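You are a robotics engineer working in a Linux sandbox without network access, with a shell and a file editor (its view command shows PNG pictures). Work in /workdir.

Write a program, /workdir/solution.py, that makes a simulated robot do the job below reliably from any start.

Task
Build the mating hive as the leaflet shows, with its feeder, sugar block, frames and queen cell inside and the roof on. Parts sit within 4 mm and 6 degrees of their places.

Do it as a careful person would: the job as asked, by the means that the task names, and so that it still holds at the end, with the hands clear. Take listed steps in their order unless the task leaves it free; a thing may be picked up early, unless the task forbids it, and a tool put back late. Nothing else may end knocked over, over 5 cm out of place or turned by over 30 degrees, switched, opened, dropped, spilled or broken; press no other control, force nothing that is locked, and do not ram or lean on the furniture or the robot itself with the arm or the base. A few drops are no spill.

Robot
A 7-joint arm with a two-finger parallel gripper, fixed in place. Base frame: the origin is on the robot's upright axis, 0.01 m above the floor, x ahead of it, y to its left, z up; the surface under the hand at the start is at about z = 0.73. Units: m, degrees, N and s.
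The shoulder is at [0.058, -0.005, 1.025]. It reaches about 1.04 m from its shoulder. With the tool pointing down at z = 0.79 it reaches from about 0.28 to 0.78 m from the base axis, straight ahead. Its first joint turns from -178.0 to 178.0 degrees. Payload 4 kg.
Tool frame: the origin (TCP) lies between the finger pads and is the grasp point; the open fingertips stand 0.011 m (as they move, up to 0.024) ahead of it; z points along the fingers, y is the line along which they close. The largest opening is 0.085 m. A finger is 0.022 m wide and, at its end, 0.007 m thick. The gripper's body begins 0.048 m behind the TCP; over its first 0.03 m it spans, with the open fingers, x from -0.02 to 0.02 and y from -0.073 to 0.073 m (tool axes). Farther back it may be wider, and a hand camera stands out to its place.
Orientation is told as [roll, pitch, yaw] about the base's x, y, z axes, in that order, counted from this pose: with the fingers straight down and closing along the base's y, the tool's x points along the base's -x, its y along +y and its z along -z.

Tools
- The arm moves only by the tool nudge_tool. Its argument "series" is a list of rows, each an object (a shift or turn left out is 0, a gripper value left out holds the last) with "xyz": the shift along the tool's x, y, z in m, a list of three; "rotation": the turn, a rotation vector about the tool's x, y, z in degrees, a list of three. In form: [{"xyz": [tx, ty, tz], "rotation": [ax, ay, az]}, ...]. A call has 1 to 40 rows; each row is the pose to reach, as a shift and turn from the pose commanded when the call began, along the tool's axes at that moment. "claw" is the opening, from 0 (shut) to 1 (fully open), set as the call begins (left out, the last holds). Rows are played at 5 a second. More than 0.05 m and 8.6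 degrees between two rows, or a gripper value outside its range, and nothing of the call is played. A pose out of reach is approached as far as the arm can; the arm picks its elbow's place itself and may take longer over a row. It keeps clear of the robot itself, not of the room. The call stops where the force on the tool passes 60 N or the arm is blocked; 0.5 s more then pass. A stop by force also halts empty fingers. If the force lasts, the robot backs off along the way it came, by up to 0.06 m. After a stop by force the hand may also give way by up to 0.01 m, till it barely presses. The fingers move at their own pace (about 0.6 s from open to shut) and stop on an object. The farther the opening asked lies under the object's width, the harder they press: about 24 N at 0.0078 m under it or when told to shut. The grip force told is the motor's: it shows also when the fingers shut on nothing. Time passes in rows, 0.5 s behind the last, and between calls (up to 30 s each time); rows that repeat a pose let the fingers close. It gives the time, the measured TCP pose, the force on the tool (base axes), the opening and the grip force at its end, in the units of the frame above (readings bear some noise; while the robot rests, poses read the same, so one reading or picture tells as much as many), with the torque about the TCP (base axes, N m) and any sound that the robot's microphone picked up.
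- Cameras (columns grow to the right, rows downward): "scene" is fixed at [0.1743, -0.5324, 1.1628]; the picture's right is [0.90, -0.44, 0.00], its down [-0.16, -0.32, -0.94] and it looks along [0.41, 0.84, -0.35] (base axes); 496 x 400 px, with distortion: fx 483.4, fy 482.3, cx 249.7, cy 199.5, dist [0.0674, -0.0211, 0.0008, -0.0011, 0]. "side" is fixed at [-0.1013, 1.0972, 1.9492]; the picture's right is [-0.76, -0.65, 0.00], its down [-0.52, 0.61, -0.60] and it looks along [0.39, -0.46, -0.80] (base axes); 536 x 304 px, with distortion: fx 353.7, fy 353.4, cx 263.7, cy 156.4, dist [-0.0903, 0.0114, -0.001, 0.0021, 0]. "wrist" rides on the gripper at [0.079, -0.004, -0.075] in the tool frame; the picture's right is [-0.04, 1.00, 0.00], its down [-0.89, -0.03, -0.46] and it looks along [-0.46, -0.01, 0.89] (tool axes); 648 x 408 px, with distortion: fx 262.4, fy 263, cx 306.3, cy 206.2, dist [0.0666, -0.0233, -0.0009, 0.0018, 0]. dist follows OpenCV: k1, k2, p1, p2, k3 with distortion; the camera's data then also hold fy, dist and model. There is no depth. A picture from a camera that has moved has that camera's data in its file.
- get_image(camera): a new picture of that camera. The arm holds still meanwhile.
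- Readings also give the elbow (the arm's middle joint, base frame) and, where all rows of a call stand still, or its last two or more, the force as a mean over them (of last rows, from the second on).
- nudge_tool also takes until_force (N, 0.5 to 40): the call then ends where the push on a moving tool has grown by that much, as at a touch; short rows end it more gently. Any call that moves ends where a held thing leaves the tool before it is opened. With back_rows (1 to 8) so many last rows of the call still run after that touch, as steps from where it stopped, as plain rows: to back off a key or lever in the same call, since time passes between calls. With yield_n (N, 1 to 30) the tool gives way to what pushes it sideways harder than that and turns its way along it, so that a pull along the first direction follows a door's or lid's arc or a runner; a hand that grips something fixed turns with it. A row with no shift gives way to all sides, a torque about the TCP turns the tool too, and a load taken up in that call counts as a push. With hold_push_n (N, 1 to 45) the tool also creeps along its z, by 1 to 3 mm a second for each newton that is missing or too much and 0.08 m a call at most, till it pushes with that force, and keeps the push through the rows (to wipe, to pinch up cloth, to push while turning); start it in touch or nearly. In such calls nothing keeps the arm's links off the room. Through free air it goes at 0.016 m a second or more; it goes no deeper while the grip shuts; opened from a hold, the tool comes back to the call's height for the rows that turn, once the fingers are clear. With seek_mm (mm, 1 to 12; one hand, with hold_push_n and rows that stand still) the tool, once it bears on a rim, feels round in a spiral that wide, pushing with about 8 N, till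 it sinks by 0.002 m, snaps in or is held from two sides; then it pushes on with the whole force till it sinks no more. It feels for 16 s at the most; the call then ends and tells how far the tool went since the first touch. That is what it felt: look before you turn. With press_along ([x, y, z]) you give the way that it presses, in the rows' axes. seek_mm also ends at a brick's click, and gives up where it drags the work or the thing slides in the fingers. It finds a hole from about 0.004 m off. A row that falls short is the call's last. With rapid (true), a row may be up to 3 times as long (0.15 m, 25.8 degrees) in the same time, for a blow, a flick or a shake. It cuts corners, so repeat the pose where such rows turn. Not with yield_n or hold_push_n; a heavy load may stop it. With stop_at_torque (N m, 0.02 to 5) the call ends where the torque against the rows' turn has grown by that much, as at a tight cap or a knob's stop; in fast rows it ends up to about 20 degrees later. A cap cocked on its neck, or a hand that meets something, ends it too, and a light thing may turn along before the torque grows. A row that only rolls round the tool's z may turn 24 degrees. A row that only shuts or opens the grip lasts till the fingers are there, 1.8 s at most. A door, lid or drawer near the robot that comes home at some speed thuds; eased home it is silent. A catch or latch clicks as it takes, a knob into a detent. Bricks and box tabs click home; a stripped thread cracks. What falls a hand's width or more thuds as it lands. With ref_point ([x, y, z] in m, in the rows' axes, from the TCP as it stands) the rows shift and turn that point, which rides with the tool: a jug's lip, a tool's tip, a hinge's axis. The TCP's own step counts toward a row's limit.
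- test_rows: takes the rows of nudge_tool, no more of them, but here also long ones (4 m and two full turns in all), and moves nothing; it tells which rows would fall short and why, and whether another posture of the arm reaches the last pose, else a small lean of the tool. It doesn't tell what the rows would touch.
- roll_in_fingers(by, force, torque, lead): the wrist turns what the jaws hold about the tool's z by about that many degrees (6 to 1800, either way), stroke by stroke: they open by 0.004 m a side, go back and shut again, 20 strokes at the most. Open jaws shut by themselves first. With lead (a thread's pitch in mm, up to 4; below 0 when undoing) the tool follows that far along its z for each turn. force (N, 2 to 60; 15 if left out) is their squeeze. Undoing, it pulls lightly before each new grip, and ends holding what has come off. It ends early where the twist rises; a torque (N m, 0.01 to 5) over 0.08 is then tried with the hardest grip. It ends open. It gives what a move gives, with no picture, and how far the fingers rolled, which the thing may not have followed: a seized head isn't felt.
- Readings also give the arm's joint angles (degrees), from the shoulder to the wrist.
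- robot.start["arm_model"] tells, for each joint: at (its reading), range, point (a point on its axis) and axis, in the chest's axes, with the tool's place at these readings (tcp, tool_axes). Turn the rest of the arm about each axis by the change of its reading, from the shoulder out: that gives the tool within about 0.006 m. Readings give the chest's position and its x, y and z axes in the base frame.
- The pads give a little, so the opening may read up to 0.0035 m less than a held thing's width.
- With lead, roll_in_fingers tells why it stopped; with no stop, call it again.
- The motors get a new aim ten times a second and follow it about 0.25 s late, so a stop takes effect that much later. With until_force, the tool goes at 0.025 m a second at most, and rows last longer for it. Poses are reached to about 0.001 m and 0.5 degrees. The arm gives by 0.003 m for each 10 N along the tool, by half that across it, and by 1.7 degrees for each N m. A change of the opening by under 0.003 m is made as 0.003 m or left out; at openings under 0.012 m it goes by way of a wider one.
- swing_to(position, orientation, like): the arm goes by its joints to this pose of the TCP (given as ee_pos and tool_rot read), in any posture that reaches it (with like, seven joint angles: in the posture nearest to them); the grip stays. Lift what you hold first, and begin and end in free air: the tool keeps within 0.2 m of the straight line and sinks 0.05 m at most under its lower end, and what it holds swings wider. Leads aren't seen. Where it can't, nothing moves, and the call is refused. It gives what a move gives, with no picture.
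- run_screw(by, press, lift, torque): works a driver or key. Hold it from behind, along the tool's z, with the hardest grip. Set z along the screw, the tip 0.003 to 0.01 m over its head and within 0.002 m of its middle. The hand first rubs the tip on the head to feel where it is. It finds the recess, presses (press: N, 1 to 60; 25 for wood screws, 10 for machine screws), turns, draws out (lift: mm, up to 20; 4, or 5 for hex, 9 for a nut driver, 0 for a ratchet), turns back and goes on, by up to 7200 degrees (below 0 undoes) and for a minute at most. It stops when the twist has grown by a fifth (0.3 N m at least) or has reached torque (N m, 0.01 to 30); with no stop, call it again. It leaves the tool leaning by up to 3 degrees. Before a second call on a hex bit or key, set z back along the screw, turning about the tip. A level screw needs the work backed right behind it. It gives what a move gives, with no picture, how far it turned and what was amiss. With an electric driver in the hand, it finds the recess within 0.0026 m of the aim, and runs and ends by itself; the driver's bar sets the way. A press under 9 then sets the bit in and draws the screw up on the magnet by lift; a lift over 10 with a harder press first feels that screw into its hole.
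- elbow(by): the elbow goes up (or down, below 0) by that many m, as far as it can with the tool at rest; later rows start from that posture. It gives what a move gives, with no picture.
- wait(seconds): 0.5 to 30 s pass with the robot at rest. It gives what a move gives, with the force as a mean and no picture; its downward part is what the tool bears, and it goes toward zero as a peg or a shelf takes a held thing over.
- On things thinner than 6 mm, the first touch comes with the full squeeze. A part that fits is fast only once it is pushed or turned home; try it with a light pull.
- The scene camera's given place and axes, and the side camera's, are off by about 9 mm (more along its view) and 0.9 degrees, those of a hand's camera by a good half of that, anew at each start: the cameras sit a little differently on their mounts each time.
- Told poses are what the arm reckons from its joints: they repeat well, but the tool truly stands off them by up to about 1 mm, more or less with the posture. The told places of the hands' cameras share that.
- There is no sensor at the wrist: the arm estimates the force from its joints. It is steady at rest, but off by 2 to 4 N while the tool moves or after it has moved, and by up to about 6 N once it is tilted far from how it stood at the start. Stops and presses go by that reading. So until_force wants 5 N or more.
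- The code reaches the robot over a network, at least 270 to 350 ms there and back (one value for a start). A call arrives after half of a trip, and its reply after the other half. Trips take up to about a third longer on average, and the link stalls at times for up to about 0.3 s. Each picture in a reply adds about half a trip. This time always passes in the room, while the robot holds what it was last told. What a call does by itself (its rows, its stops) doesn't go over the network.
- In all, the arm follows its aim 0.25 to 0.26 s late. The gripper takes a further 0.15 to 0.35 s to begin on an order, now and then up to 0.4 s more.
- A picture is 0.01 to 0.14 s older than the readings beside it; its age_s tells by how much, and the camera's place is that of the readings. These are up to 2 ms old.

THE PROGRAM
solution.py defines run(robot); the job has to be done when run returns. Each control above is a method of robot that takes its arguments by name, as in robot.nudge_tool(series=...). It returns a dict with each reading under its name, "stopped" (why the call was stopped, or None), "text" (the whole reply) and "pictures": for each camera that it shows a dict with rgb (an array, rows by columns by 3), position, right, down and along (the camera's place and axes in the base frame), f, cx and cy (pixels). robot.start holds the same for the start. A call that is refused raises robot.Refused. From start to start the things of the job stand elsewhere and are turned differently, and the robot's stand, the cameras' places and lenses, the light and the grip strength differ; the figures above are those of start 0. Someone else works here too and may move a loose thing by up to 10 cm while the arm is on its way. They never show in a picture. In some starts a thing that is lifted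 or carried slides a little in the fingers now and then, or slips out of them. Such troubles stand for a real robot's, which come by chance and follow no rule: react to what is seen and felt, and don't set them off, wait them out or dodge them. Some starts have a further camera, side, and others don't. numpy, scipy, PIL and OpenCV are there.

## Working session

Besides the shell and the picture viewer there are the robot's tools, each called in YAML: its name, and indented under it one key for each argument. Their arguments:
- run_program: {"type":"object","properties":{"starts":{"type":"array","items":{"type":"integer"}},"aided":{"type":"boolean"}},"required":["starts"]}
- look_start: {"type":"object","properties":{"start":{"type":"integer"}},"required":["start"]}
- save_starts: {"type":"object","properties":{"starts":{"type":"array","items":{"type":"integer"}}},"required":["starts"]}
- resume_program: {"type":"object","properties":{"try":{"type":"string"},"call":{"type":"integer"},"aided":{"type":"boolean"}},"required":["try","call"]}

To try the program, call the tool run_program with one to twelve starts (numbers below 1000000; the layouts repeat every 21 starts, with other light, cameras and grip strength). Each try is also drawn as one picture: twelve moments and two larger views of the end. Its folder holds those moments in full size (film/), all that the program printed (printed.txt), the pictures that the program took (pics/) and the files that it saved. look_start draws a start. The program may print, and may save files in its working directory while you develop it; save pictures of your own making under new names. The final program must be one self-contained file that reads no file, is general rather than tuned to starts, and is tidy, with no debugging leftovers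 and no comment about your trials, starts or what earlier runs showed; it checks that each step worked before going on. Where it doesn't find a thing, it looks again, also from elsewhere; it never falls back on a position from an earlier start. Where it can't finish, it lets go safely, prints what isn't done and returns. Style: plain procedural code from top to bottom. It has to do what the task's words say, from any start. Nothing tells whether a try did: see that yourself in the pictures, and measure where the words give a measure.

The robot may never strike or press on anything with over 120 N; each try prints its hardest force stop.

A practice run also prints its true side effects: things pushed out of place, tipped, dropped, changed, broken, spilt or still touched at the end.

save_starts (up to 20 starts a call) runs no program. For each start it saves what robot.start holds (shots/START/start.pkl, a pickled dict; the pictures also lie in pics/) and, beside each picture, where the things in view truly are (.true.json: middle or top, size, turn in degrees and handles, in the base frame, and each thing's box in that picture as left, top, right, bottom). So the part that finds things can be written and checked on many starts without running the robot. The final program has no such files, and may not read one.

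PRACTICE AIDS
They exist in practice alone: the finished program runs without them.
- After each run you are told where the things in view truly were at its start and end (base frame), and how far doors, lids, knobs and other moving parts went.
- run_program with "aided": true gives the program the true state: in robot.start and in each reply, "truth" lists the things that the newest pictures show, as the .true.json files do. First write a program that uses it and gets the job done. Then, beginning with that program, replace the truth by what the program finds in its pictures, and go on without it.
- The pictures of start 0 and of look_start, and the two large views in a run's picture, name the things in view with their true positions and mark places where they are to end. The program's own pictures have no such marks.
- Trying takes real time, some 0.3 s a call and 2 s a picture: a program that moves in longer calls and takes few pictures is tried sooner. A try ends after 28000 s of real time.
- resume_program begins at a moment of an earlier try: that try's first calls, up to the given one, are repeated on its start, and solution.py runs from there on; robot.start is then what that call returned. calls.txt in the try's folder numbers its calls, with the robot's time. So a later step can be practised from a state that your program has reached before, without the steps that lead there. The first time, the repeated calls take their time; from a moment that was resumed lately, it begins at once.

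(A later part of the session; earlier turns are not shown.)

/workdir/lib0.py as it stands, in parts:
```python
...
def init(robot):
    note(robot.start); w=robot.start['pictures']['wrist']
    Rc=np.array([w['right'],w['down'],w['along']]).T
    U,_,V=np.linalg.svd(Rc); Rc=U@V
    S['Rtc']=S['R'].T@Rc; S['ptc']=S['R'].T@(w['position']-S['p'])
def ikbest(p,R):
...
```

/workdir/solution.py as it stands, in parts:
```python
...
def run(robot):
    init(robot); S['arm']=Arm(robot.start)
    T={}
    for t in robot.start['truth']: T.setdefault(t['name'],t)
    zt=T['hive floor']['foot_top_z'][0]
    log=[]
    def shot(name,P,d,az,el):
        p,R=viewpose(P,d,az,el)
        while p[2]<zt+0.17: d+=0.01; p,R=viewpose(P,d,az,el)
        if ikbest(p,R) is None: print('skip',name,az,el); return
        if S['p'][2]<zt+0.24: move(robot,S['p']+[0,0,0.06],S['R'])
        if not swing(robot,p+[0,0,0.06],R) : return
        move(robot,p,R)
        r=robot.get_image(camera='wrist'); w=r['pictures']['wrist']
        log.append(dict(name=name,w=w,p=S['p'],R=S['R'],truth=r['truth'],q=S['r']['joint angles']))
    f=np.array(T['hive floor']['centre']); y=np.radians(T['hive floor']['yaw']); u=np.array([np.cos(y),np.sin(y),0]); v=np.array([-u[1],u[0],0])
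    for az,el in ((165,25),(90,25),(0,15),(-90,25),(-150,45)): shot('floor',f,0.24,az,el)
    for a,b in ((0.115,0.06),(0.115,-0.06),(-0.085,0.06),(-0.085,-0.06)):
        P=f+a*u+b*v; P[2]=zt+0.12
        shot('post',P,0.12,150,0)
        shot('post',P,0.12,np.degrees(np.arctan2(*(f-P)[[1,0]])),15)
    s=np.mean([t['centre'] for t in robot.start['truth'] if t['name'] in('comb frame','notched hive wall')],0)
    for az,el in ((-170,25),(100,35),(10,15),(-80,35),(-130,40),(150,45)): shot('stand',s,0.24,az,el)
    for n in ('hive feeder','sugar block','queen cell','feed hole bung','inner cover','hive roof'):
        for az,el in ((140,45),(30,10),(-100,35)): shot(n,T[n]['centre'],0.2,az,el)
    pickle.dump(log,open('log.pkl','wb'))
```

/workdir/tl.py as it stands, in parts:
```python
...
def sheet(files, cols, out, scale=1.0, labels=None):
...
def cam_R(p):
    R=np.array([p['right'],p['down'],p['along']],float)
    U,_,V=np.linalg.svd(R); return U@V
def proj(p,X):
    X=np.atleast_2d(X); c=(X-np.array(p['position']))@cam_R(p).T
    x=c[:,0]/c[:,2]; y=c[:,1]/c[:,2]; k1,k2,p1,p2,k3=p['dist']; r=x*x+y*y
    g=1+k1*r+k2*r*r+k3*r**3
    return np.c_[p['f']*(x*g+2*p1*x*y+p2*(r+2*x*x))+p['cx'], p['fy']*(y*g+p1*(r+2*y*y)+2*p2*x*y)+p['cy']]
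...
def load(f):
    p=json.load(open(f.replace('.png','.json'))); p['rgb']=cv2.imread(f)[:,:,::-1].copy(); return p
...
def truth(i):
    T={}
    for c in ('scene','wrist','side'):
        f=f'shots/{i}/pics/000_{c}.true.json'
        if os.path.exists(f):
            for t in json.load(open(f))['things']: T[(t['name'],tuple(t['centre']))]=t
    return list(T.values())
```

View /workdir/v/a.png

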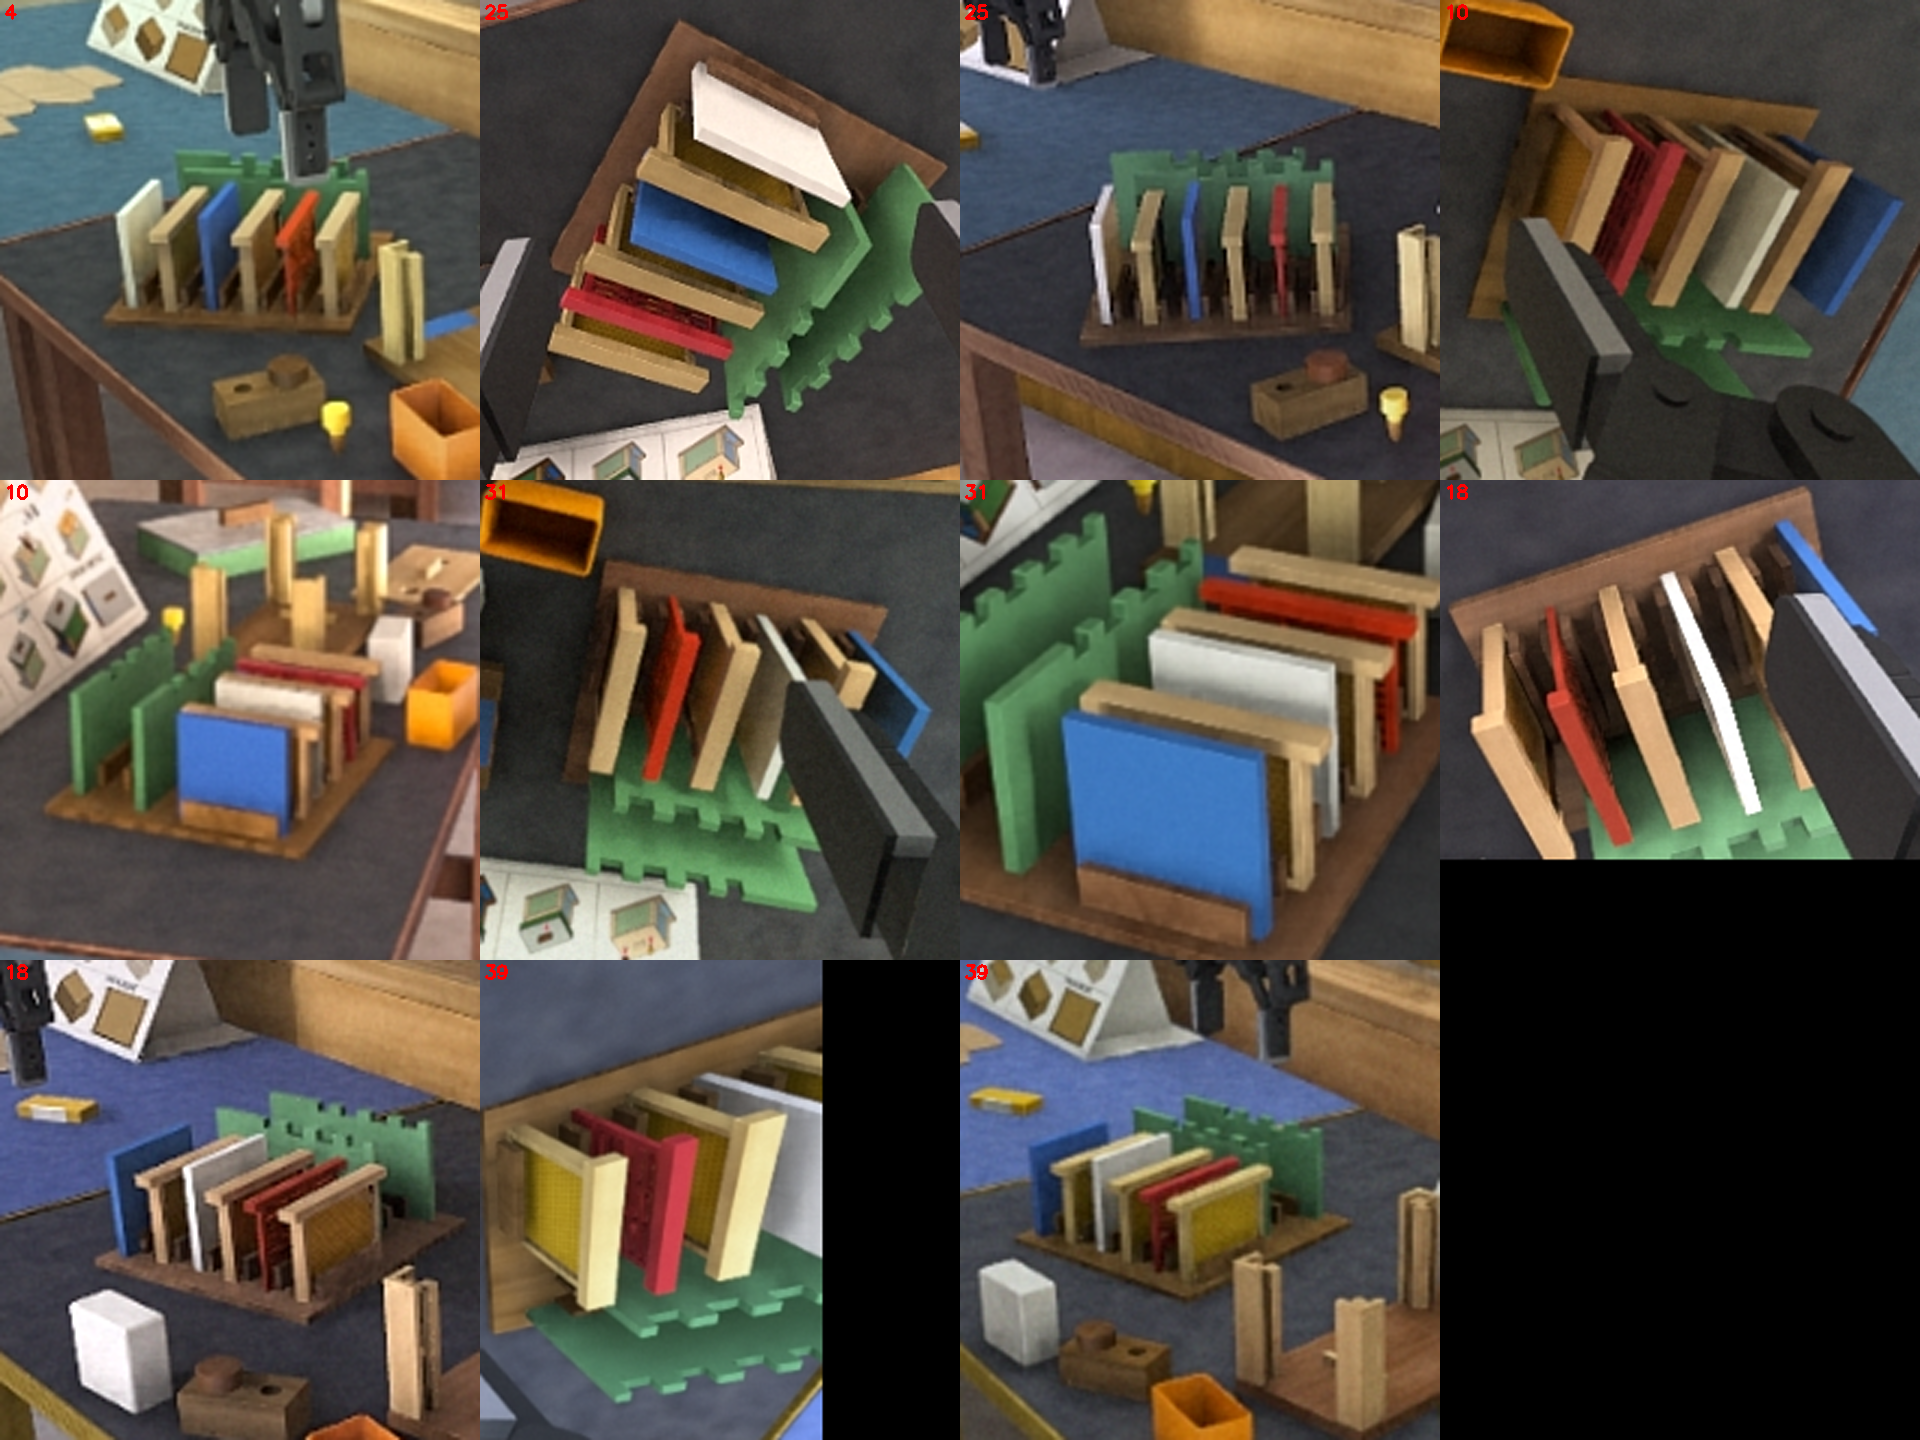

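```bash
cd /workdir; cat > rect.py <<'E'
from tl import *
from scipy.spatial.transform import Rotation as Rot
def rect(w,o,u,v,xr,yr,s,gain=1.3,grid=10):
    "orthographic picture of the plane o + x u + y v (mm)"
    xs=np.arange(xr[0],xr[1],1/s); ys=np.arange(yr[1],yr[0],-1/s)
    X=np.array(o)+xs[None,:,None]*1e-3*np.array(u)+ys[:,None,None]*1e-3*np.array(v)
    uv=proj(w,X.reshape(-1,3)).reshape(len(ys),len(xs),2).astype(np.float32)
    I=cv2.remap(w['rgb'][:,:,::-1].copy(),uv[...,0],uv[...,1],cv2.INTER_CUBIC); I=np.clip(I*gain,0,255).astype(np.uint8)
    for x in range(int(np.ceil(xr[0]/grid))*grid,xr[1],grid):
        a=int((x-xr[0])*s); cv2.line(I,(a,0),(a,6),(0,255,255)); 
        if x%(2*grid)==0: cv2.putText(I,str(x),(a-10,18),0,0.35,(0,255,255))
        for y in range(int(np.ceil(yr[0]/grid))*grid,yr[1],grid): I[min(int((yr[1]-y)*s),len(ys)-1),a]=(255,255,0)
    for y in range(int(np.ceil(yr[0]/grid))*grid,yr[1],grid):
        a=int((yr[1]-y)*s); cv2.line(I,(0,a),(6,a),(0,255,255)); cv2.putText(I,str(y),(8,a+4),0,0.35,(0,255,255))
    return I
E
python3 -c "
from rect import *
L=pickle.load(open('runs/005_start8/log.pkl','rb')); T=truth(8)
def ax(t):
    y=np.radians(t['yaw']); return np.array([np.cos(y),np.sin(y),0]),np.array([-np.sin(y),np.cos(y),0])
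z=np.array([0,0,1.])
def O(t,h): return np.r_[t['centre'][:2],t['foot_top_z'][0]+h*1e-3]
f=T[0]; u,v=ax(f); g=T[1]; gu,gv=ax(g); c=T[7]; cu,cv=ax(c); k=T[11]; ku,kv=ax(k); r=T[14]; ru,rv=ax(r)
sheet([rect(L[1]['w'],O(f,12),u,v,(-145,145),(-85,85),3.2),rect(L[12]['w'],O(g,100),gu,gv,(-145,145),(-85,85),3.2),
 rect(L[3]['w'],O(c,0)-cu*0.009,cv,z,(-145,145),(-20,150),3.2),rect(L[11]['w'],O(g,0)+gv*0.0045,gu,z,(-145,145),(-20,150),3.2),
 rect(L[28]['w'],O(k,6),ku,kv,(-145,145),(-85,85),3.2),rect(L[31]['w'],O(r,65),ru,rv,(-145,145),(-85,85),3.2)],2,'v/a.png')
"
```

```text
(no output)
```

View /workdir/v/a.png

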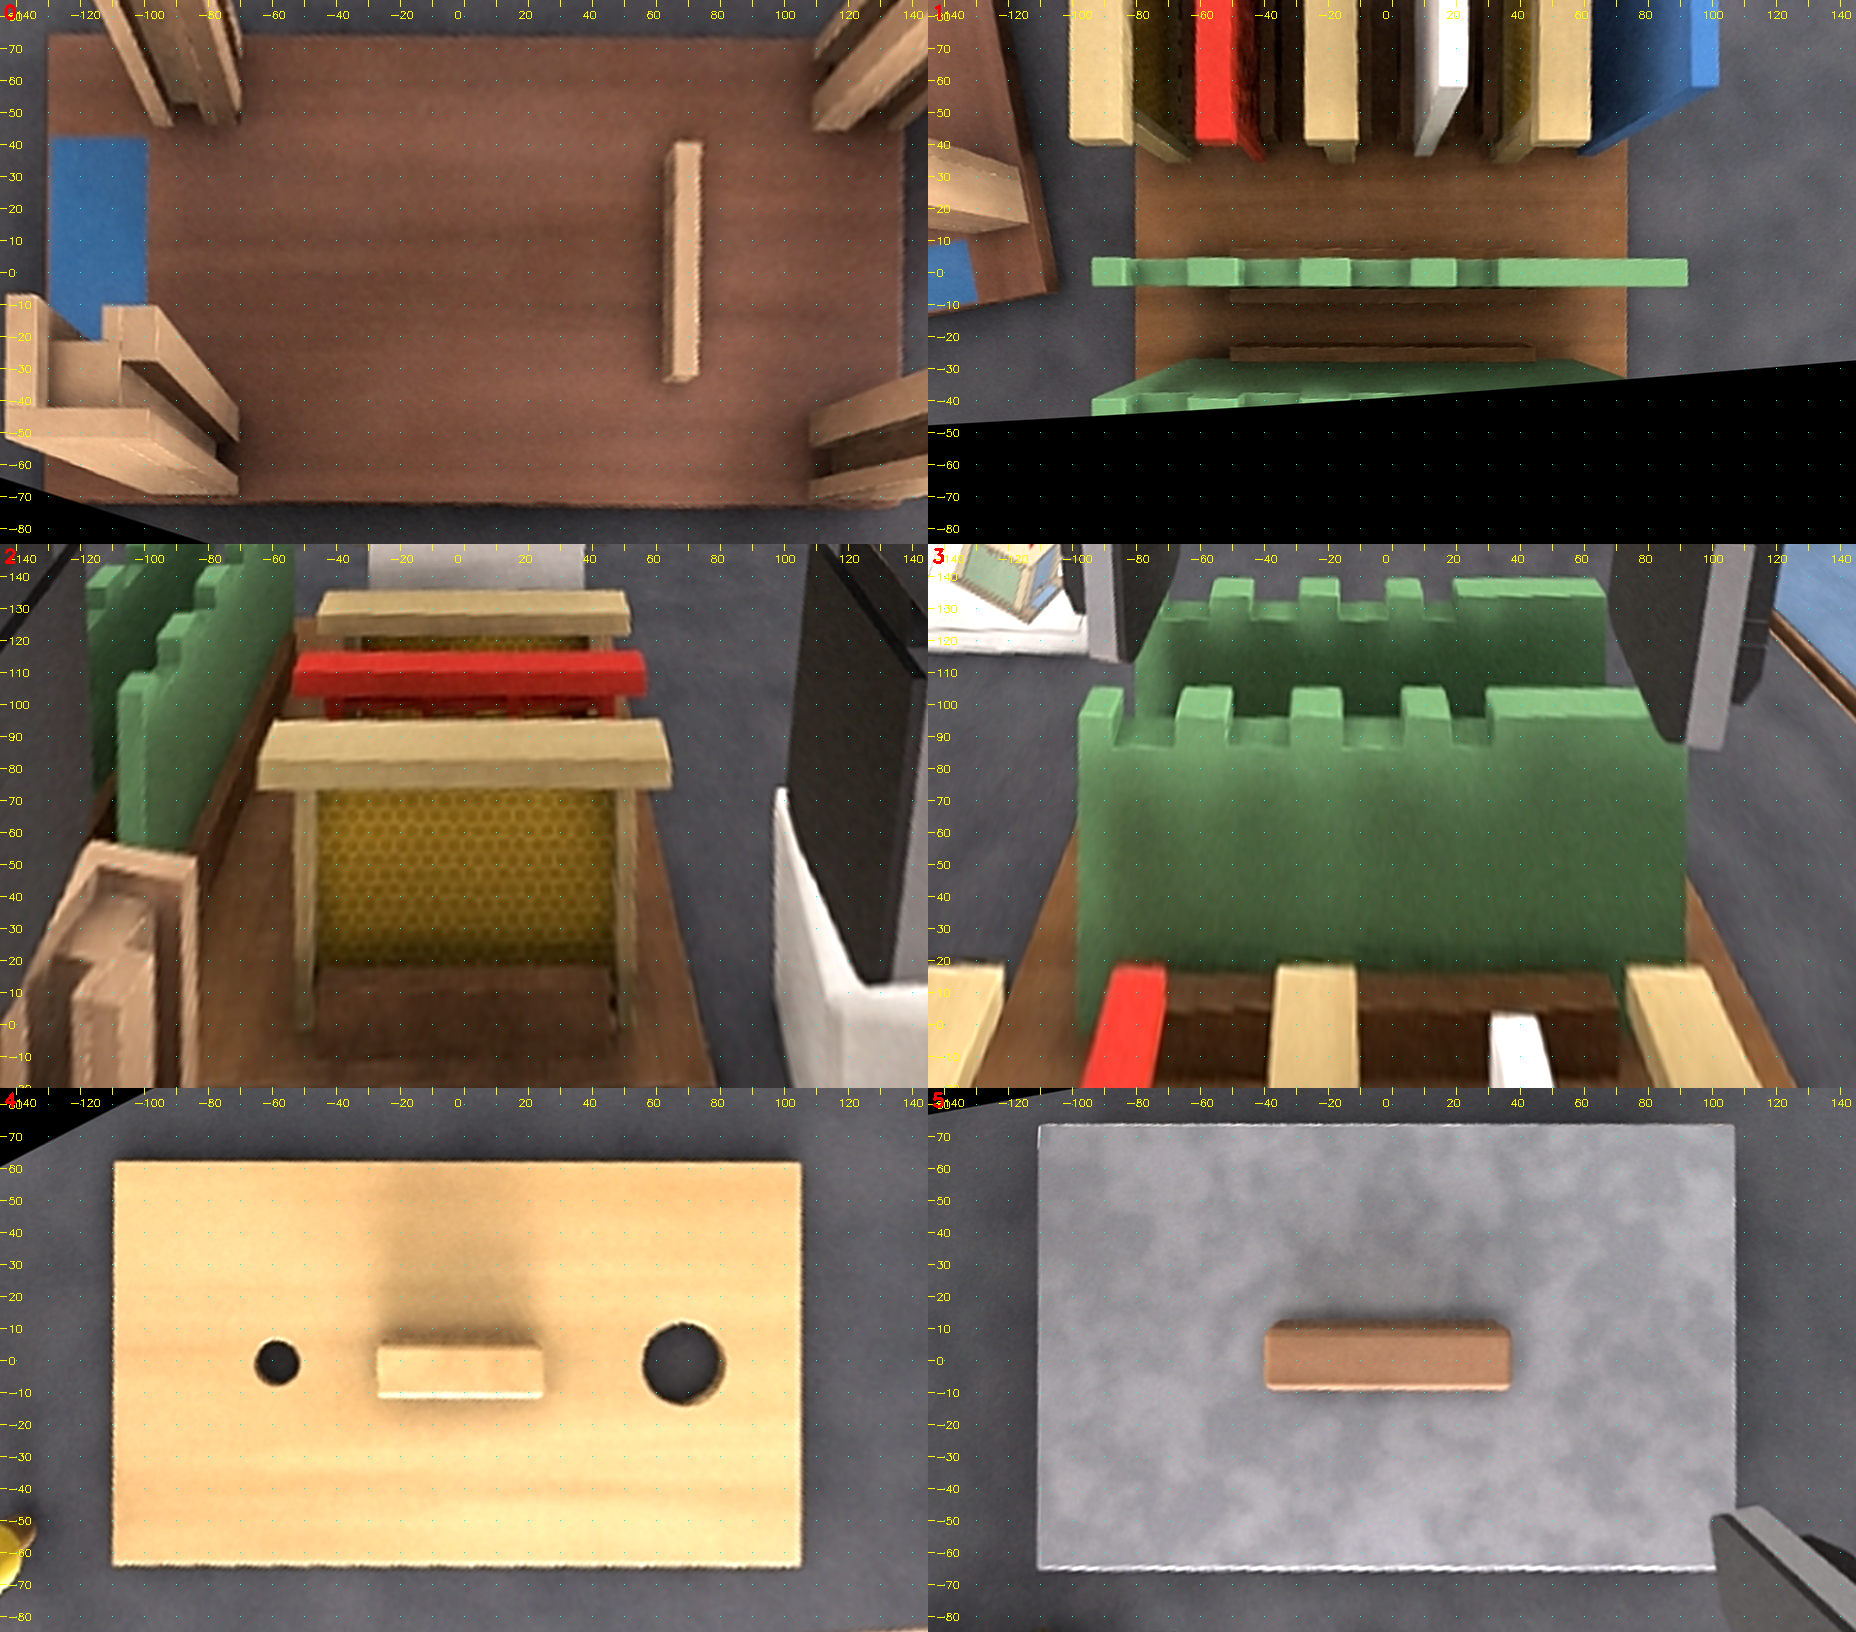

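```bash
cd /workdir; mkdir -p src; cat > src/a_geom.py <<'E'
import itertools

import cv2
import numpy as np
from scipy.spatial.transform import Rotation

MM = 0.001
UP = np.array([0.0, 0.0, 1.0])
FINGERS_DOWN = np.diag([-1.0, 1.0, -1.0])


# ---------------------------------------------------------------- poses (4 x 4 matrices)

def pose(position=(0, 0, 0), axes=np.eye(3)):
    T = np.eye(4)
    T[:3, :3], T[:3, 3] = axes, position
    return T


def spin(vector):
    return cv2.Rodrigues(np.array(vector, float))[0]


def turn_of(axes):
    return Rotation.from_matrix(axes[:3, :3]).as_rotvec()


def upright(position, yaw):
    return pose(position, spin([0, 0, yaw]))


def yaw_of(T):
    return np.arctan2(T[1, 0] - T[0, 1], T[0, 0] + T[1, 1])


def inv(T):
    return pose(-T[:3, :3].T @ T[:3, 3], T[:3, :3].T)


def put(T, points):
    return points @ T[:3, :3].T + T[:3, 3]


def shifted(T, by):
    return pose(T[:3, 3] + by, T[:3, :3])


def nudged(T, step):
    """T shifted by step[:3] and turned about its own origin by step[3:], in its parent's axes."""
    return pose(T[:3, 3] + step[:3], spin(step[3:]) @ T[:3, :3])


def gap(A, B):
    """The step that nudges A onto B."""
    return np.r_[B[:3, 3] - A[:3, 3], turn_of(B[:3, :3] @ A[:3, :3].T)]


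def unit(v):
    return v / np.maximum(np.linalg.norm(v, axis=-1, keepdims=True), 1e-12)


def dot(a, b):
    return np.sum(a * b, -1)
E
cat > fit0.py <<'E'
exec(open('/workdir/src/a_geom.py').read())
import pickle, json
# solid: x0,x1,y0,y1,z0,z1, corner radius, rim radius, sign
def B(x0,x1,y0,y1,z0,z1,rv=0,re=0,s=1): return [min(x0,x1),max(x0,x1),min(y0,y1),max(y0,y1),z0,z1,rv,re,s]
def C(x,y,z0,z1,rv=0,re=0,s=1): return B(-x,x,-y,y,z0,z1,rv,re,s)
def Cy(r,z0,z1,re=0,s=1,x=0): return B(x-r,x+r,-r,r,z0,z1,r,re,s)
D0=dict(fx0=-150,fx1=118,fy=73,fz=12,ox=115.5,oy=70.5,lx=109.5,ly=64.5,ex=88,ey=43,gx=96,gy=51,ix=98.8,iy=53.8,pz=112,lz=122,r0=46.5,r1=53.5,ry=37,rz=20,b0=-148,b1=-118,by=41,
 wl=95.5,wt=4.5,wh=100,nz=87.5,n0=-75.5,n1=-40.5,n2=-5.5,n3=26.5,nw=9.7,nw3=6.7,el=50.5,et=4.5,eh=100,
 bt=9,bl=64.5,b_z=78,fh=87.5,st=6,s0=46,s1=53,xt=6,xs=2.5,x0=45,x1=53,
 dx=23.5,dy=42.5,dz=58,dr=4,dw=2.5,ux=18.5,uy=36,uz=72,ur=3,
 cx=109,cy=64,cz=6,hx=25,hy=7,hz=22,h1=-58,h2=71,hr1=7.3,hr2=13,
 q0=10.5,qz0=28,qz=42,q1=6.5,qz1=16,q2=4.5,gr=17,gz0=6,gz=20,
 Rx=124.5,Ry=79.5,Rz=43,Hx=37,Hy=9,Hz=65,Hr=3,
 tx=122,ty=125,tz=8,rl=40,rl2=70,rh=30,rw=6,g1=6,g2=7.5,g3=4,px=42,py=22,pz_=34,
 ax=11,ay0=42.6,ay1=49,az0=-26.5,az1=11)
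def solids(k,d):
    globals().update({'_'+a:b for a,b in d.items()})
    if k=='floor':
        S=[B(_fx0,_fx1,-_fy,_fy,0,_fz),B(_r0,_r1,-_ry,_ry,_fz,_rz),B(_b0,_b1,-_by,_by,_fz,_fz+0.2)]
        for a in(1,-1):
            for b in(1,-1):
                S+=[B(a*_lx,a*_ox,b*_ey,b*_oy,_fz,_lz),B(a*_ex,a*_lx,b*_ly,b*_oy,_fz,_lz),B(a*_gx,a*_lx,b*_gy,b*_ly,_fz,_pz),B(a*_ex,a*_ix,b*_ey,b*_iy,_fz,_pz)]
        return S
    if k=='side':
        e=[-_wl,_n0-_nw,_n0+_nw,_n1-_nw,_n1+_nw,_n2-_nw,_n2+_nw,_n3-_nw3,_n3+_nw3,_wl]
        return [C(_wl,_wt,0,_nz)]+[B(e[i],e[i+1],-_wt,_wt,_nz,_wh) for i in range(0,10,2)]
    if k=='end': return [C(_et,_el,0,_eh)]
    if k=='frame': return [C(_bt,_bl,_b_z,_fh),B(-_st,_st,_s0,_s1,0,_b_z),B(-_st,_st,-_s0,-_s1,0,_b_z),C(3,_s0,0,_b_z)]
    if k=='excl': return [C(_xt,_bl,_b_z,_fh),C(_xs,_x1,0,_b_z)]
    if k=='feeder': return [C(_dx,_dy,0,_dz,_dr,1),C(_dx-_dw,_dy-_dw,3,_dz,2,0,-1)]
    if k=='sugar': return [C(_ux,_uy,0,_uz,_ur,_ur)]
    if k=='cover': return [C(_cx,_cy,0,_cz),C(_hx,_hy,_cz,_hz,1.5,1.5),Cy(_hr1,0,_cz,0,-1,_h1),Cy(_hr2,0,_cz,0,-1,_h2)]
    if k=='cell': return [Cy(_q0,_qz0,_qz,1),Cy(_q1,_qz1,_qz0),Cy(_q2,0,_qz1)]
    if k=='bung': return [Cy(_gr,_gz0,_gz,1),Cy(12,0,_gz0)]
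    if k=='roof': return [C(_Rx,_Ry,0,_Rz),C(_Hx,_Hy,_Rz,_Hz,_Hr,_Hr)]
    if k=='plug': return [C(_px,_py,0,_pz_)]
    if k=='stand':
        S=[C(_tx,_ty,0,_tz)]
        for x,g in ((100,_g2),(60,_g3),(20,_g2),(-20,_g1),(-60,_g2),(-100,_g1)):
            for s in(1,-1): S.append(B(x+s*g,x+s*(g+_rw),-50-_rl,-50+_rl,_tz,_rh))
        for y in (60,105):
            for s in(1,-1): S.append(B(-_rl2,_rl2,y+s*_g1,y+s*(_g1+_rw),_tz,_rh))
        return S
    if k=='pads': return [B(-_ax,_ax,s*_ay0,s*_ay1,_az0,_az1) for s in(1,-1)]
def raw_edges(S,ref,step=3.0):
    out=[]
    for s,r in zip(S,ref):
        c=np.array([s[0]+s[1],s[2]+s[3],s[4]+s[5]])/2; h=np.array([s[1]-s[0],s[3]-s[2],s[5]-s[4]])/2; hr=np.array([r[1]-r[0],r[3]-r[2],r[5]-r[4]])/2
        rv,re,sg=s[6:]; I=np.eye(3)
        for ax in range(3):
            if sg<0 and ax==2: continue
            i,j=[q for q in range(3) if q!=ax]
            cut=re if ax==2 else rv; cr=r[7] if ax==2 else r[6]
            n=int(2*(hr[ax]-cr)/step)
            for t in (np.arange(n)+0.5)/max(n,1)*2-1:
                for a in(1,-1):
                    for b in(1,-1):
                        if sg<0 and b<0: continue
                        out.append(np.r_[c+I[ax]*t*(h[ax]-cut)+a*h[i]*I[i]+b*h[j]*I[j],I[ax],sg*a*I[i],b*I[j],rv if ax==2 else re,sg])
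        n=int(r[6]*np.pi/2/1.5)
        if n>1:
            for t in (np.arange(4*n)+0.5)/n*np.pi/2:
                a=np.array([np.cos(t),np.sin(t),0])
                for b in((1,-1) if sg>0 else (1,)):
                    out.append(np.r_[c+np.sign(a)*(h-rv)+a*rv+b*h[2]*I[2],-a[1],a[0],0,sg*a,b*I[2],re,sg])
    return np.array(out)
def inside(S,P):
    S=np.array(S); S=S[S[:,8]>0]; c=(S[:,0:6:2]+S[:,1:6:2])/2; h=(S[:,1:6:2]-S[:,0:6:2])/2
    q=np.abs(P[:,None]-c)-h; r=S[:,6]
    return ((q<1e-6).all(-1)&(np.linalg.norm(np.maximum(q[...,:2]+r[:,None],0),axis=-1)<=r+1e-6)).any(1)
def shape(k,d):
    S=solids(k,d); E=raw_edges(S,S); P,a,b,r=E[:,:3],E[:,6:9],E[:,9:12],E[:,12:13]
    Q=P-r*(a+b)*0.5*(E[:,5:6]==1)
    Q=P
    f={(i,j):inside(S,Q+0.1*(i*a+j*b)) for i in(1,-1) for j in(1,-1)}
    convex=~f[1,1]&~f[1,-1]&~f[-1,1]|(E[:,13]<0)
    concave=f[1,1]&f[-1,1]&~f[1,-1]&(E[:,13]>0)
    return dict(S=S,keep=convex|concave,concave=concave[convex|concave],k=k)
def edges(sh,d):
    E=raw_edges(solids(sh['k'],d),sh['S'])[sh['keep']]; c=sh['concave']; E[c,9:12]*=-1; E[c,12]=0
    E[:,:3]*=MM; E[:,12]*=MM
    return E
def project(v,Xc):
    x=Xc[:,0]/Xc[:,2]; y=Xc[:,1]/Xc[:,2]; k1,k2,p1,p2,k3=v['dist']; r=x*x+y*y; g=1+k1*r+k2*r*r
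    return np.c_[v['f']*(x*g+2*p1*x*y+p2*(r+2*x*x))+v['cx'], v['fy']*(y*g+p1*(r+2*y*y)+2*p2*x*y)+v['cy']]
def seen_point(E,eye):
    P,D,a,b,r=E[:,:3],E[:,3:6],E[:,6:9],E[:,9:12],E[:,12:13]
    core=P-r*(a+b); v=unit(eye-core); fa,fb=dot(a,v),dot(b,v); sil=fa*fb<0
    n=unit(np.cross(D,v)); n*=np.sign(dot(n,a+b))[:,None]; s=r/np.linalg.norm(eye-core,axis=1,keepdims=True)
    n=np.where(sil[:,None],n*np.sqrt(1-s*s)+v*s,unit(a+b))
    return core+r*n,fa,fb,n
def blocked(S,eye,P):
    S=np.array(S); S=S[S[:,8]>0]; k=np.c_[S[:,6]*0.3,S[:,6]*0.3,0*S[:,6]]+S[:,7:8]*0.3
    lo=(S[:,0:6:2]+k)*MM; hi=(S[:,1:6:2]-k)*MM; d=eye-P; d=np.where(np.abs(d)<1e-9,1e-9,d)
    t0=(lo-P[:,None])/d[:,None]; t1=(hi-P[:,None])/d[:,None]
    a=np.minimum(t0,t1).max(-1); b=np.maximum(t0,t1).min(-1)
    return ((a<b)&(b>0)&(a<1)).any(1)
GRIP=[B(-13,13,s*41,s*53,-28,13) for s in(1,-1)]+[B(-22,22,s*34,s*76,-100,-20) for s in(1,-1)]+[B(-22,22,-76,76,-100,-40),B(-42,42,-45,45,-150,-62)]
def probe(img,uv,n,R):
    s=np.arange(-R-1,R+1.01,0.5); t=np.c_[-n[:,1],n[:,0]]; prof=0
    for k in(-1.2,0,1.2):
        g=(uv+k*t)[:,None]+s[None,:,None]*n[:,None]
        prof=prof+cv2.remap(img,g[...,0].astype(np.float32),g[...,1].astype(np.float32),cv2.INTER_CUBIC,borderMode=cv2.BORDER_REPLICATE)/3
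    G=np.linalg.norm(prof[:,2:]-prof[:,:-2],axis=-1); s=s[1:-1]
    pk=(G[:,1:-1]>=G[:,:-2])&(G[:,1:-1]>G[:,2:]); sc=pk*G[:,1:-1]**0.5*np.exp(-0.5*(s[1:-1]/R)**2*2)
    k=sc.argmax(1)+1; i=np.arange(len(k)); a,b,c=G[i,k-1],G[i,k],G[i,k+1]
    return s[k]+0.25*(a-c)/np.minimum(a-2*b+c,-1e-6),b*(sc.max(1)>0)
def match(v,cam,things,t,R,tool):
    from scipy.spatial import cKDTree
    E=t['E']; T=t['T'] if t['k']!='pads' else tool; eye=put(inv(T),cam[:3,3]); P,fa,fb,nn=seen_point(E,eye); M=inv(cam)@T
    Xc=put(M,P); ok=(np.maximum(fa,fb)>0)&(Xc[:,2]>0.02)&(np.abs(Xc[:,0])<1.9*Xc[:,2])&(np.abs(Xc[:,1])<1.3*Xc[:,2])
    ok&=~t['sh']['concave']|(np.minimum(fa,fb)>0)
    i=np.flatnonzero(ok); uv=project(v,Xc[i]); h,w=v['img'].shape[:2]; m=(uv>R+2).all(1)&(uv<[w-R-3,h-R-3]).all(1); i=i[m]; uv=uv[m]
    W=put(T,P[i]+nn[i]*3e-4); vis=np.ones(len(i),bool)
    for o in things:
        if o['k']=='pads': 
            if t['k']!='pads': vis&=~blocked(GRIP,put(inv(tool),cam[:3,3]),put(inv(tool),W))
        elif t['k']!='pads': I=inv(o['T']); vis&=~blocked(o['sh']['S'],put(I,cam[:3,3]),put(I,W))
    i=i[vis]; uv=uv[vis]
    if len(i)<3: return None
    tg=project(v,put(M,P[i]+E[i,3:6]*1e-3))-uv; ln=np.linalg.norm(tg,axis=1); tg=unit(tg); n=np.c_[-tg[:,1],tg[:,0]]
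    pr=cKDTree(uv).query_pairs(6,output_type='ndarray'); good=ln>0.15
    if len(pr):
        a,b=pr.T; dn=np.abs(dot(uv[a]-uv[b],n[a])); bad=(np.abs(dot(n[a],n[b]))>0.9)&(dn>0.25)&(dn<3)&(np.linalg.norm(E[i[a],3:6]-E[i[b],3:6],axis=1)<1e-3)
        good[a[bad]]=False; good[b[bad]]=False
    sil=(fa*fb<0)[i]; good&=sil|(E[i,12]<0.0012)
    i,uv,n,sil,ln=i[good],uv[good],n[good],sil[good],ln[good]
    if len(i)<3: return None
    off,mag=probe(v['img'],uv,n,R)
    return dict(i=i,uv=uv,n=n,off=off,mag=mag,w=np.clip((mag-3)/15,0,1)*np.where(sil,1,0.5)*np.minimum(1,ln*1.5))
E
cat > fit1.py <<'E'
exec(open('/workdir/fit0.py').read())
import sys, tl
np.set_printoptions(precision=2,suppress=True,linewidth=170)
def getviews(L,gam=1.0):
    V=[]; HE=None
    for l in L:
        w=dict(l['w']); cam=pose(w['position'],tl.cam_R(w).T); w['told']=cam; w['img']=((w['rgb']/255.)**gam*255).astype(np.float32); w['dev']=np.zeros(6); V.append(w)
    H=[inv(pose(l['p'],l['R']))@v['told'] for l,v in zip(L,V)]
    HE=pose(np.mean([h[:3,3] for h in H],0),Rotation.from_matrix([h[:3,:3] for h in H]).mean().as_matrix())
    for v in V: v['tool']=v['told']@inv(HE)
    return V,HE
KIND={'hive floor':'floor','notched hive wall':'side','entrance wall':'end','end wall':'end','comb frame':'frame','queen excluder':'excl','hive feeder':'feeder','sugar block':'sugar','inner cover':'cover','queen cell':'cell','feed hole bung':'bung','hive roof':'roof','plug block':'plug'}
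def getthings(T):
    th=[]; zt=T[0]['foot_top_z'][0]
    for t in T:
        if t['name'] not in KIND: continue
        k=KIND[t['name']]; P=upright(np.r_[t['centre'][:2],t['foot_top_z'][0]],np.radians(t['yaw']))
        if k=='floor': P=P@pose([0.016,0,0])
        th.append(dict(k=k,T=P,lift=round(t['foot_top_z'][0]-zt,3)))
    F=[t['T'] for t in th if t['k']=='frame']; u=unit(F[2][:3,3]-F[0][:3,3])
    th.append(dict(k='stand',T=upright(np.r_[F[1][:2,3],zt],np.arctan2(u[1],u[0]))@pose([-0.02,0.05,0]),lift=0))
    th.append(dict(k='pads',T=np.eye(4),lift=0))
    return th,zt
def solve(V,HE,th,zt,d,free,Rs,intr=False,devs=(0.0006,0.001)):
    names=list(free); nd=len(names); nt=len(th); nv=len(V); N=6+1+4+nd+6*nt+6*nv; dI=np.zeros(4)
    for R in Rs:
        for t in th:
            t['sh']=shape(t['k'],d); t['E']=edges(t['sh'],d)
        dE={}
        for t in th:
            if t['k'] in dE: continue
            dE[t['k']]=[]
            for j,nm in enumerate(names):
                d2=dict(d); d2[nm]+=0.01
                if solids(t['k'],d2)!=t['sh']['S']: dE[t['k']].append((j,edges(t['sh'],d2)))
        A=np.zeros((N,N)); b=np.zeros(N); res={}
        for iv,v in enumerate(V):
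            tool=nudged(v['tool'],v['dev']); cam=tool@HE; v['m']=[]
            for it,t in enumerate(th):
                m=match(v,cam,th,t,R,tool)
                if m is None: continue
                v['m'].append((t,m))
                T=t['T'] if t['k']!='pads' else tool; eye=put(inv(T),cam[:3,3]); P=seen_point(t['E'][m['i']],eye)[0]; X=put(T,P); Xc=put(inv(cam),X)
                gc=np.stack([dot(project(v,Xc+e*1e-5)-m['uv'],m['n'])/1e-5 for e in np.eye(3)],1); g=gc@cam[:3,:3].T
                J=np.zeros((len(X),N)); Rt=tool[:3,:3]
                J[:,0:3]=-g@Rt; J[:,3:6]=-np.cross(X-cam[:3,3],g)@Rt
                J[:,7]=dot(m['uv']-[v['cx'],v['cy']],m['n']); J[:,8:10]=m['n']; J[:,10]=J[:,7]*(Xc[:,0]**2+Xc[:,1]**2)/Xc[:,2]**2
                for j,E2 in dE[t['k']]: J[:,11+j]=dot((seen_point(E2[m['i']],eye)[0]-P)@T[:3,:3].T,g)/0.01
                if t['k']!='pads':
                    o=11+nd+6*it; J[:,o:o+3]=g; J[:,o+3:o+6]=np.cross(X-T[:3,3],g)
                    o=11+nd+6*nt+6*iv; J[:,o:o+3]=-g; J[:,o+3:o+6]=-np.cross(X-tool[:3,3],g)
                w=m['w']/(1+(m['off']/(R*0.25))**2)**2*(1 if t['k']!='pads' else PADW)*(Xc[:,2]<0.45)
                A+=J.T@(J*w[:,None]); b+=J.T@(w*m['off']); res.setdefault(t['k'],[]).append(m['off'][m['w']>0.4])
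        def prior(idx,val,sig,co=(1,)):
            r=np.zeros(N); r[idx]=co; A[:]+=np.outer(r,r)/sig**2; b[:]+=r*val/sig**2
        for j in range(4): prior(7+j,0,[0.01,2,2,0.01][j] if intr else 1e-7)
        for j in range(6): prior(j,0,0.02)
        prior(6,0,0.01)
        for j,nm in enumerate(names): prior(11+j,0,0.5)
        for it,t in enumerate(th):
            o=11+nd+6*it; rv=turn_of(t['T'][:3,:3]@upright([0,0,0],yaw_of(t['T']))[:3,:3].T)
            prior([o+2,6],zt+t['lift']-t['T'][2,3],1e-5 if t['k']!='pads' else 1e3,(1,-1))
            for j in(3,4): prior(o+j,-rv[j-3],1e-5)
            for j in(0,1,5): prior(o+j,0,0.01)
        for iv,v in enumerate(V):
            o=11+nd+6*nt+6*iv
            for j in range(6): prior(o+j,-v['dev'][j],devs[j//3]*(0.3 if R>3 else 1))
        x=np.linalg.solve(A,b); sd=np.sqrt(np.diag(np.linalg.inv(A)))
        HE=nudged(HE,x[:6]); zt+=x[6]; dI+=x[7:11]
        for j,nm in enumerate(names): d[nm]+=x[11+j]
        for it,t in enumerate(th): t['T']=nudged(t['T'],x[11+nd+6*it:][:6])
        for iv,v in enumerate(V):
            v['dev']+=x[11+nd+6*nt+6*iv:][:6]; v['f']*=1+x[7]; v['fy']*=1+x[7]; v['cx']+=x[8]; v['cy']+=x[9]; v['dist']=v['dist']+[x[10],0,0,0,0]
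        print(R,'HE',HE[:3,3]*1e3,'zt %.4f'%zt,dI*[100,1,1,100],{k:round(float(np.median(np.abs(np.concatenate(r)))),2) for k,r in res.items()},flush=True)
    print(' '.join('%s=%.2f(%.2f)'%(nm,d[nm],sd[11+j]) for j,nm in enumerate(names)))
    return HE,zt
def draw(v,s=2,crop=None):
    I=cv2.resize(np.clip(v['rgb'][:,:,::-1]*1.2,0,255).astype(np.uint8),None,fx=s,fy=s,interpolation=cv2.INTER_CUBIC)
    for t,m in v['m']:
        for uv,o,w in zip(m['uv'],m['off'],m['w']):
            cv2.circle(I,tuple(((uv+0.5)*s*8-4).astype(int)),6,(0,255,0) if abs(o)<0.6 and w>0.1 else (255,0,255) if w>0.1 else (255,200,0),-1,cv2.LINE_AA,3)
    return I
PADW=0
if __name__=='__main__':
    V,HE=getviews(pickle.load(open('runs/005_start8/log.pkl','rb'))); print(HE[:3,3]*1e3)
    th,zt=getthings(tl.truth(8)); d=dict(D0)
    HE,zt=solve(V,HE,th,zt,d,[],[8,6,4,3])
    pickle.dump((V,HE,th,zt,d),open('f1.pkl','wb'))
    tl.sheet([draw(V[k],1.5) for k in (1,8,12,25,19,30)],2,'v/a.png')
E
time python3 fit1.py
```

```text
[ 76.53  -3.35 -81.02]TypeError: float() argument must be a string or a real number, not 'tuple'

The above exception was the direct cause of the following exception:

Traceback (most recent call last):
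  File "/workdir/fit1.py", line 87, in <module>
    HE,zt=solve(V,HE,th,zt,d,[],[8,6,4,3])
          ~~~~~^^^^^^^^^^^^^^^^^^^^^^^^^^^
  File "/workdir/fit1.py", line 56, in solve
    for j in range(4): prior(7+j,0,[0.01,2,2,0.01][j] if intr else 1e-7)
                       ~~~~~^^^^^^^^^^^^^^^^^^^^^^^^^^^^^^^^^^^^^^^^^^^^
  File "/workdir/fit1.py", line 55, in prior
    r=np.zeros(N); r[idx]=co; A[:]+=np.outer(r,r)/sig**2; b[:]+=r*val/sig**2
                   ~^^^^^
ValueError: setting an array element with a sequence.

real	0m3.451s
user	0m6.035s
sys	0m0.096s
```

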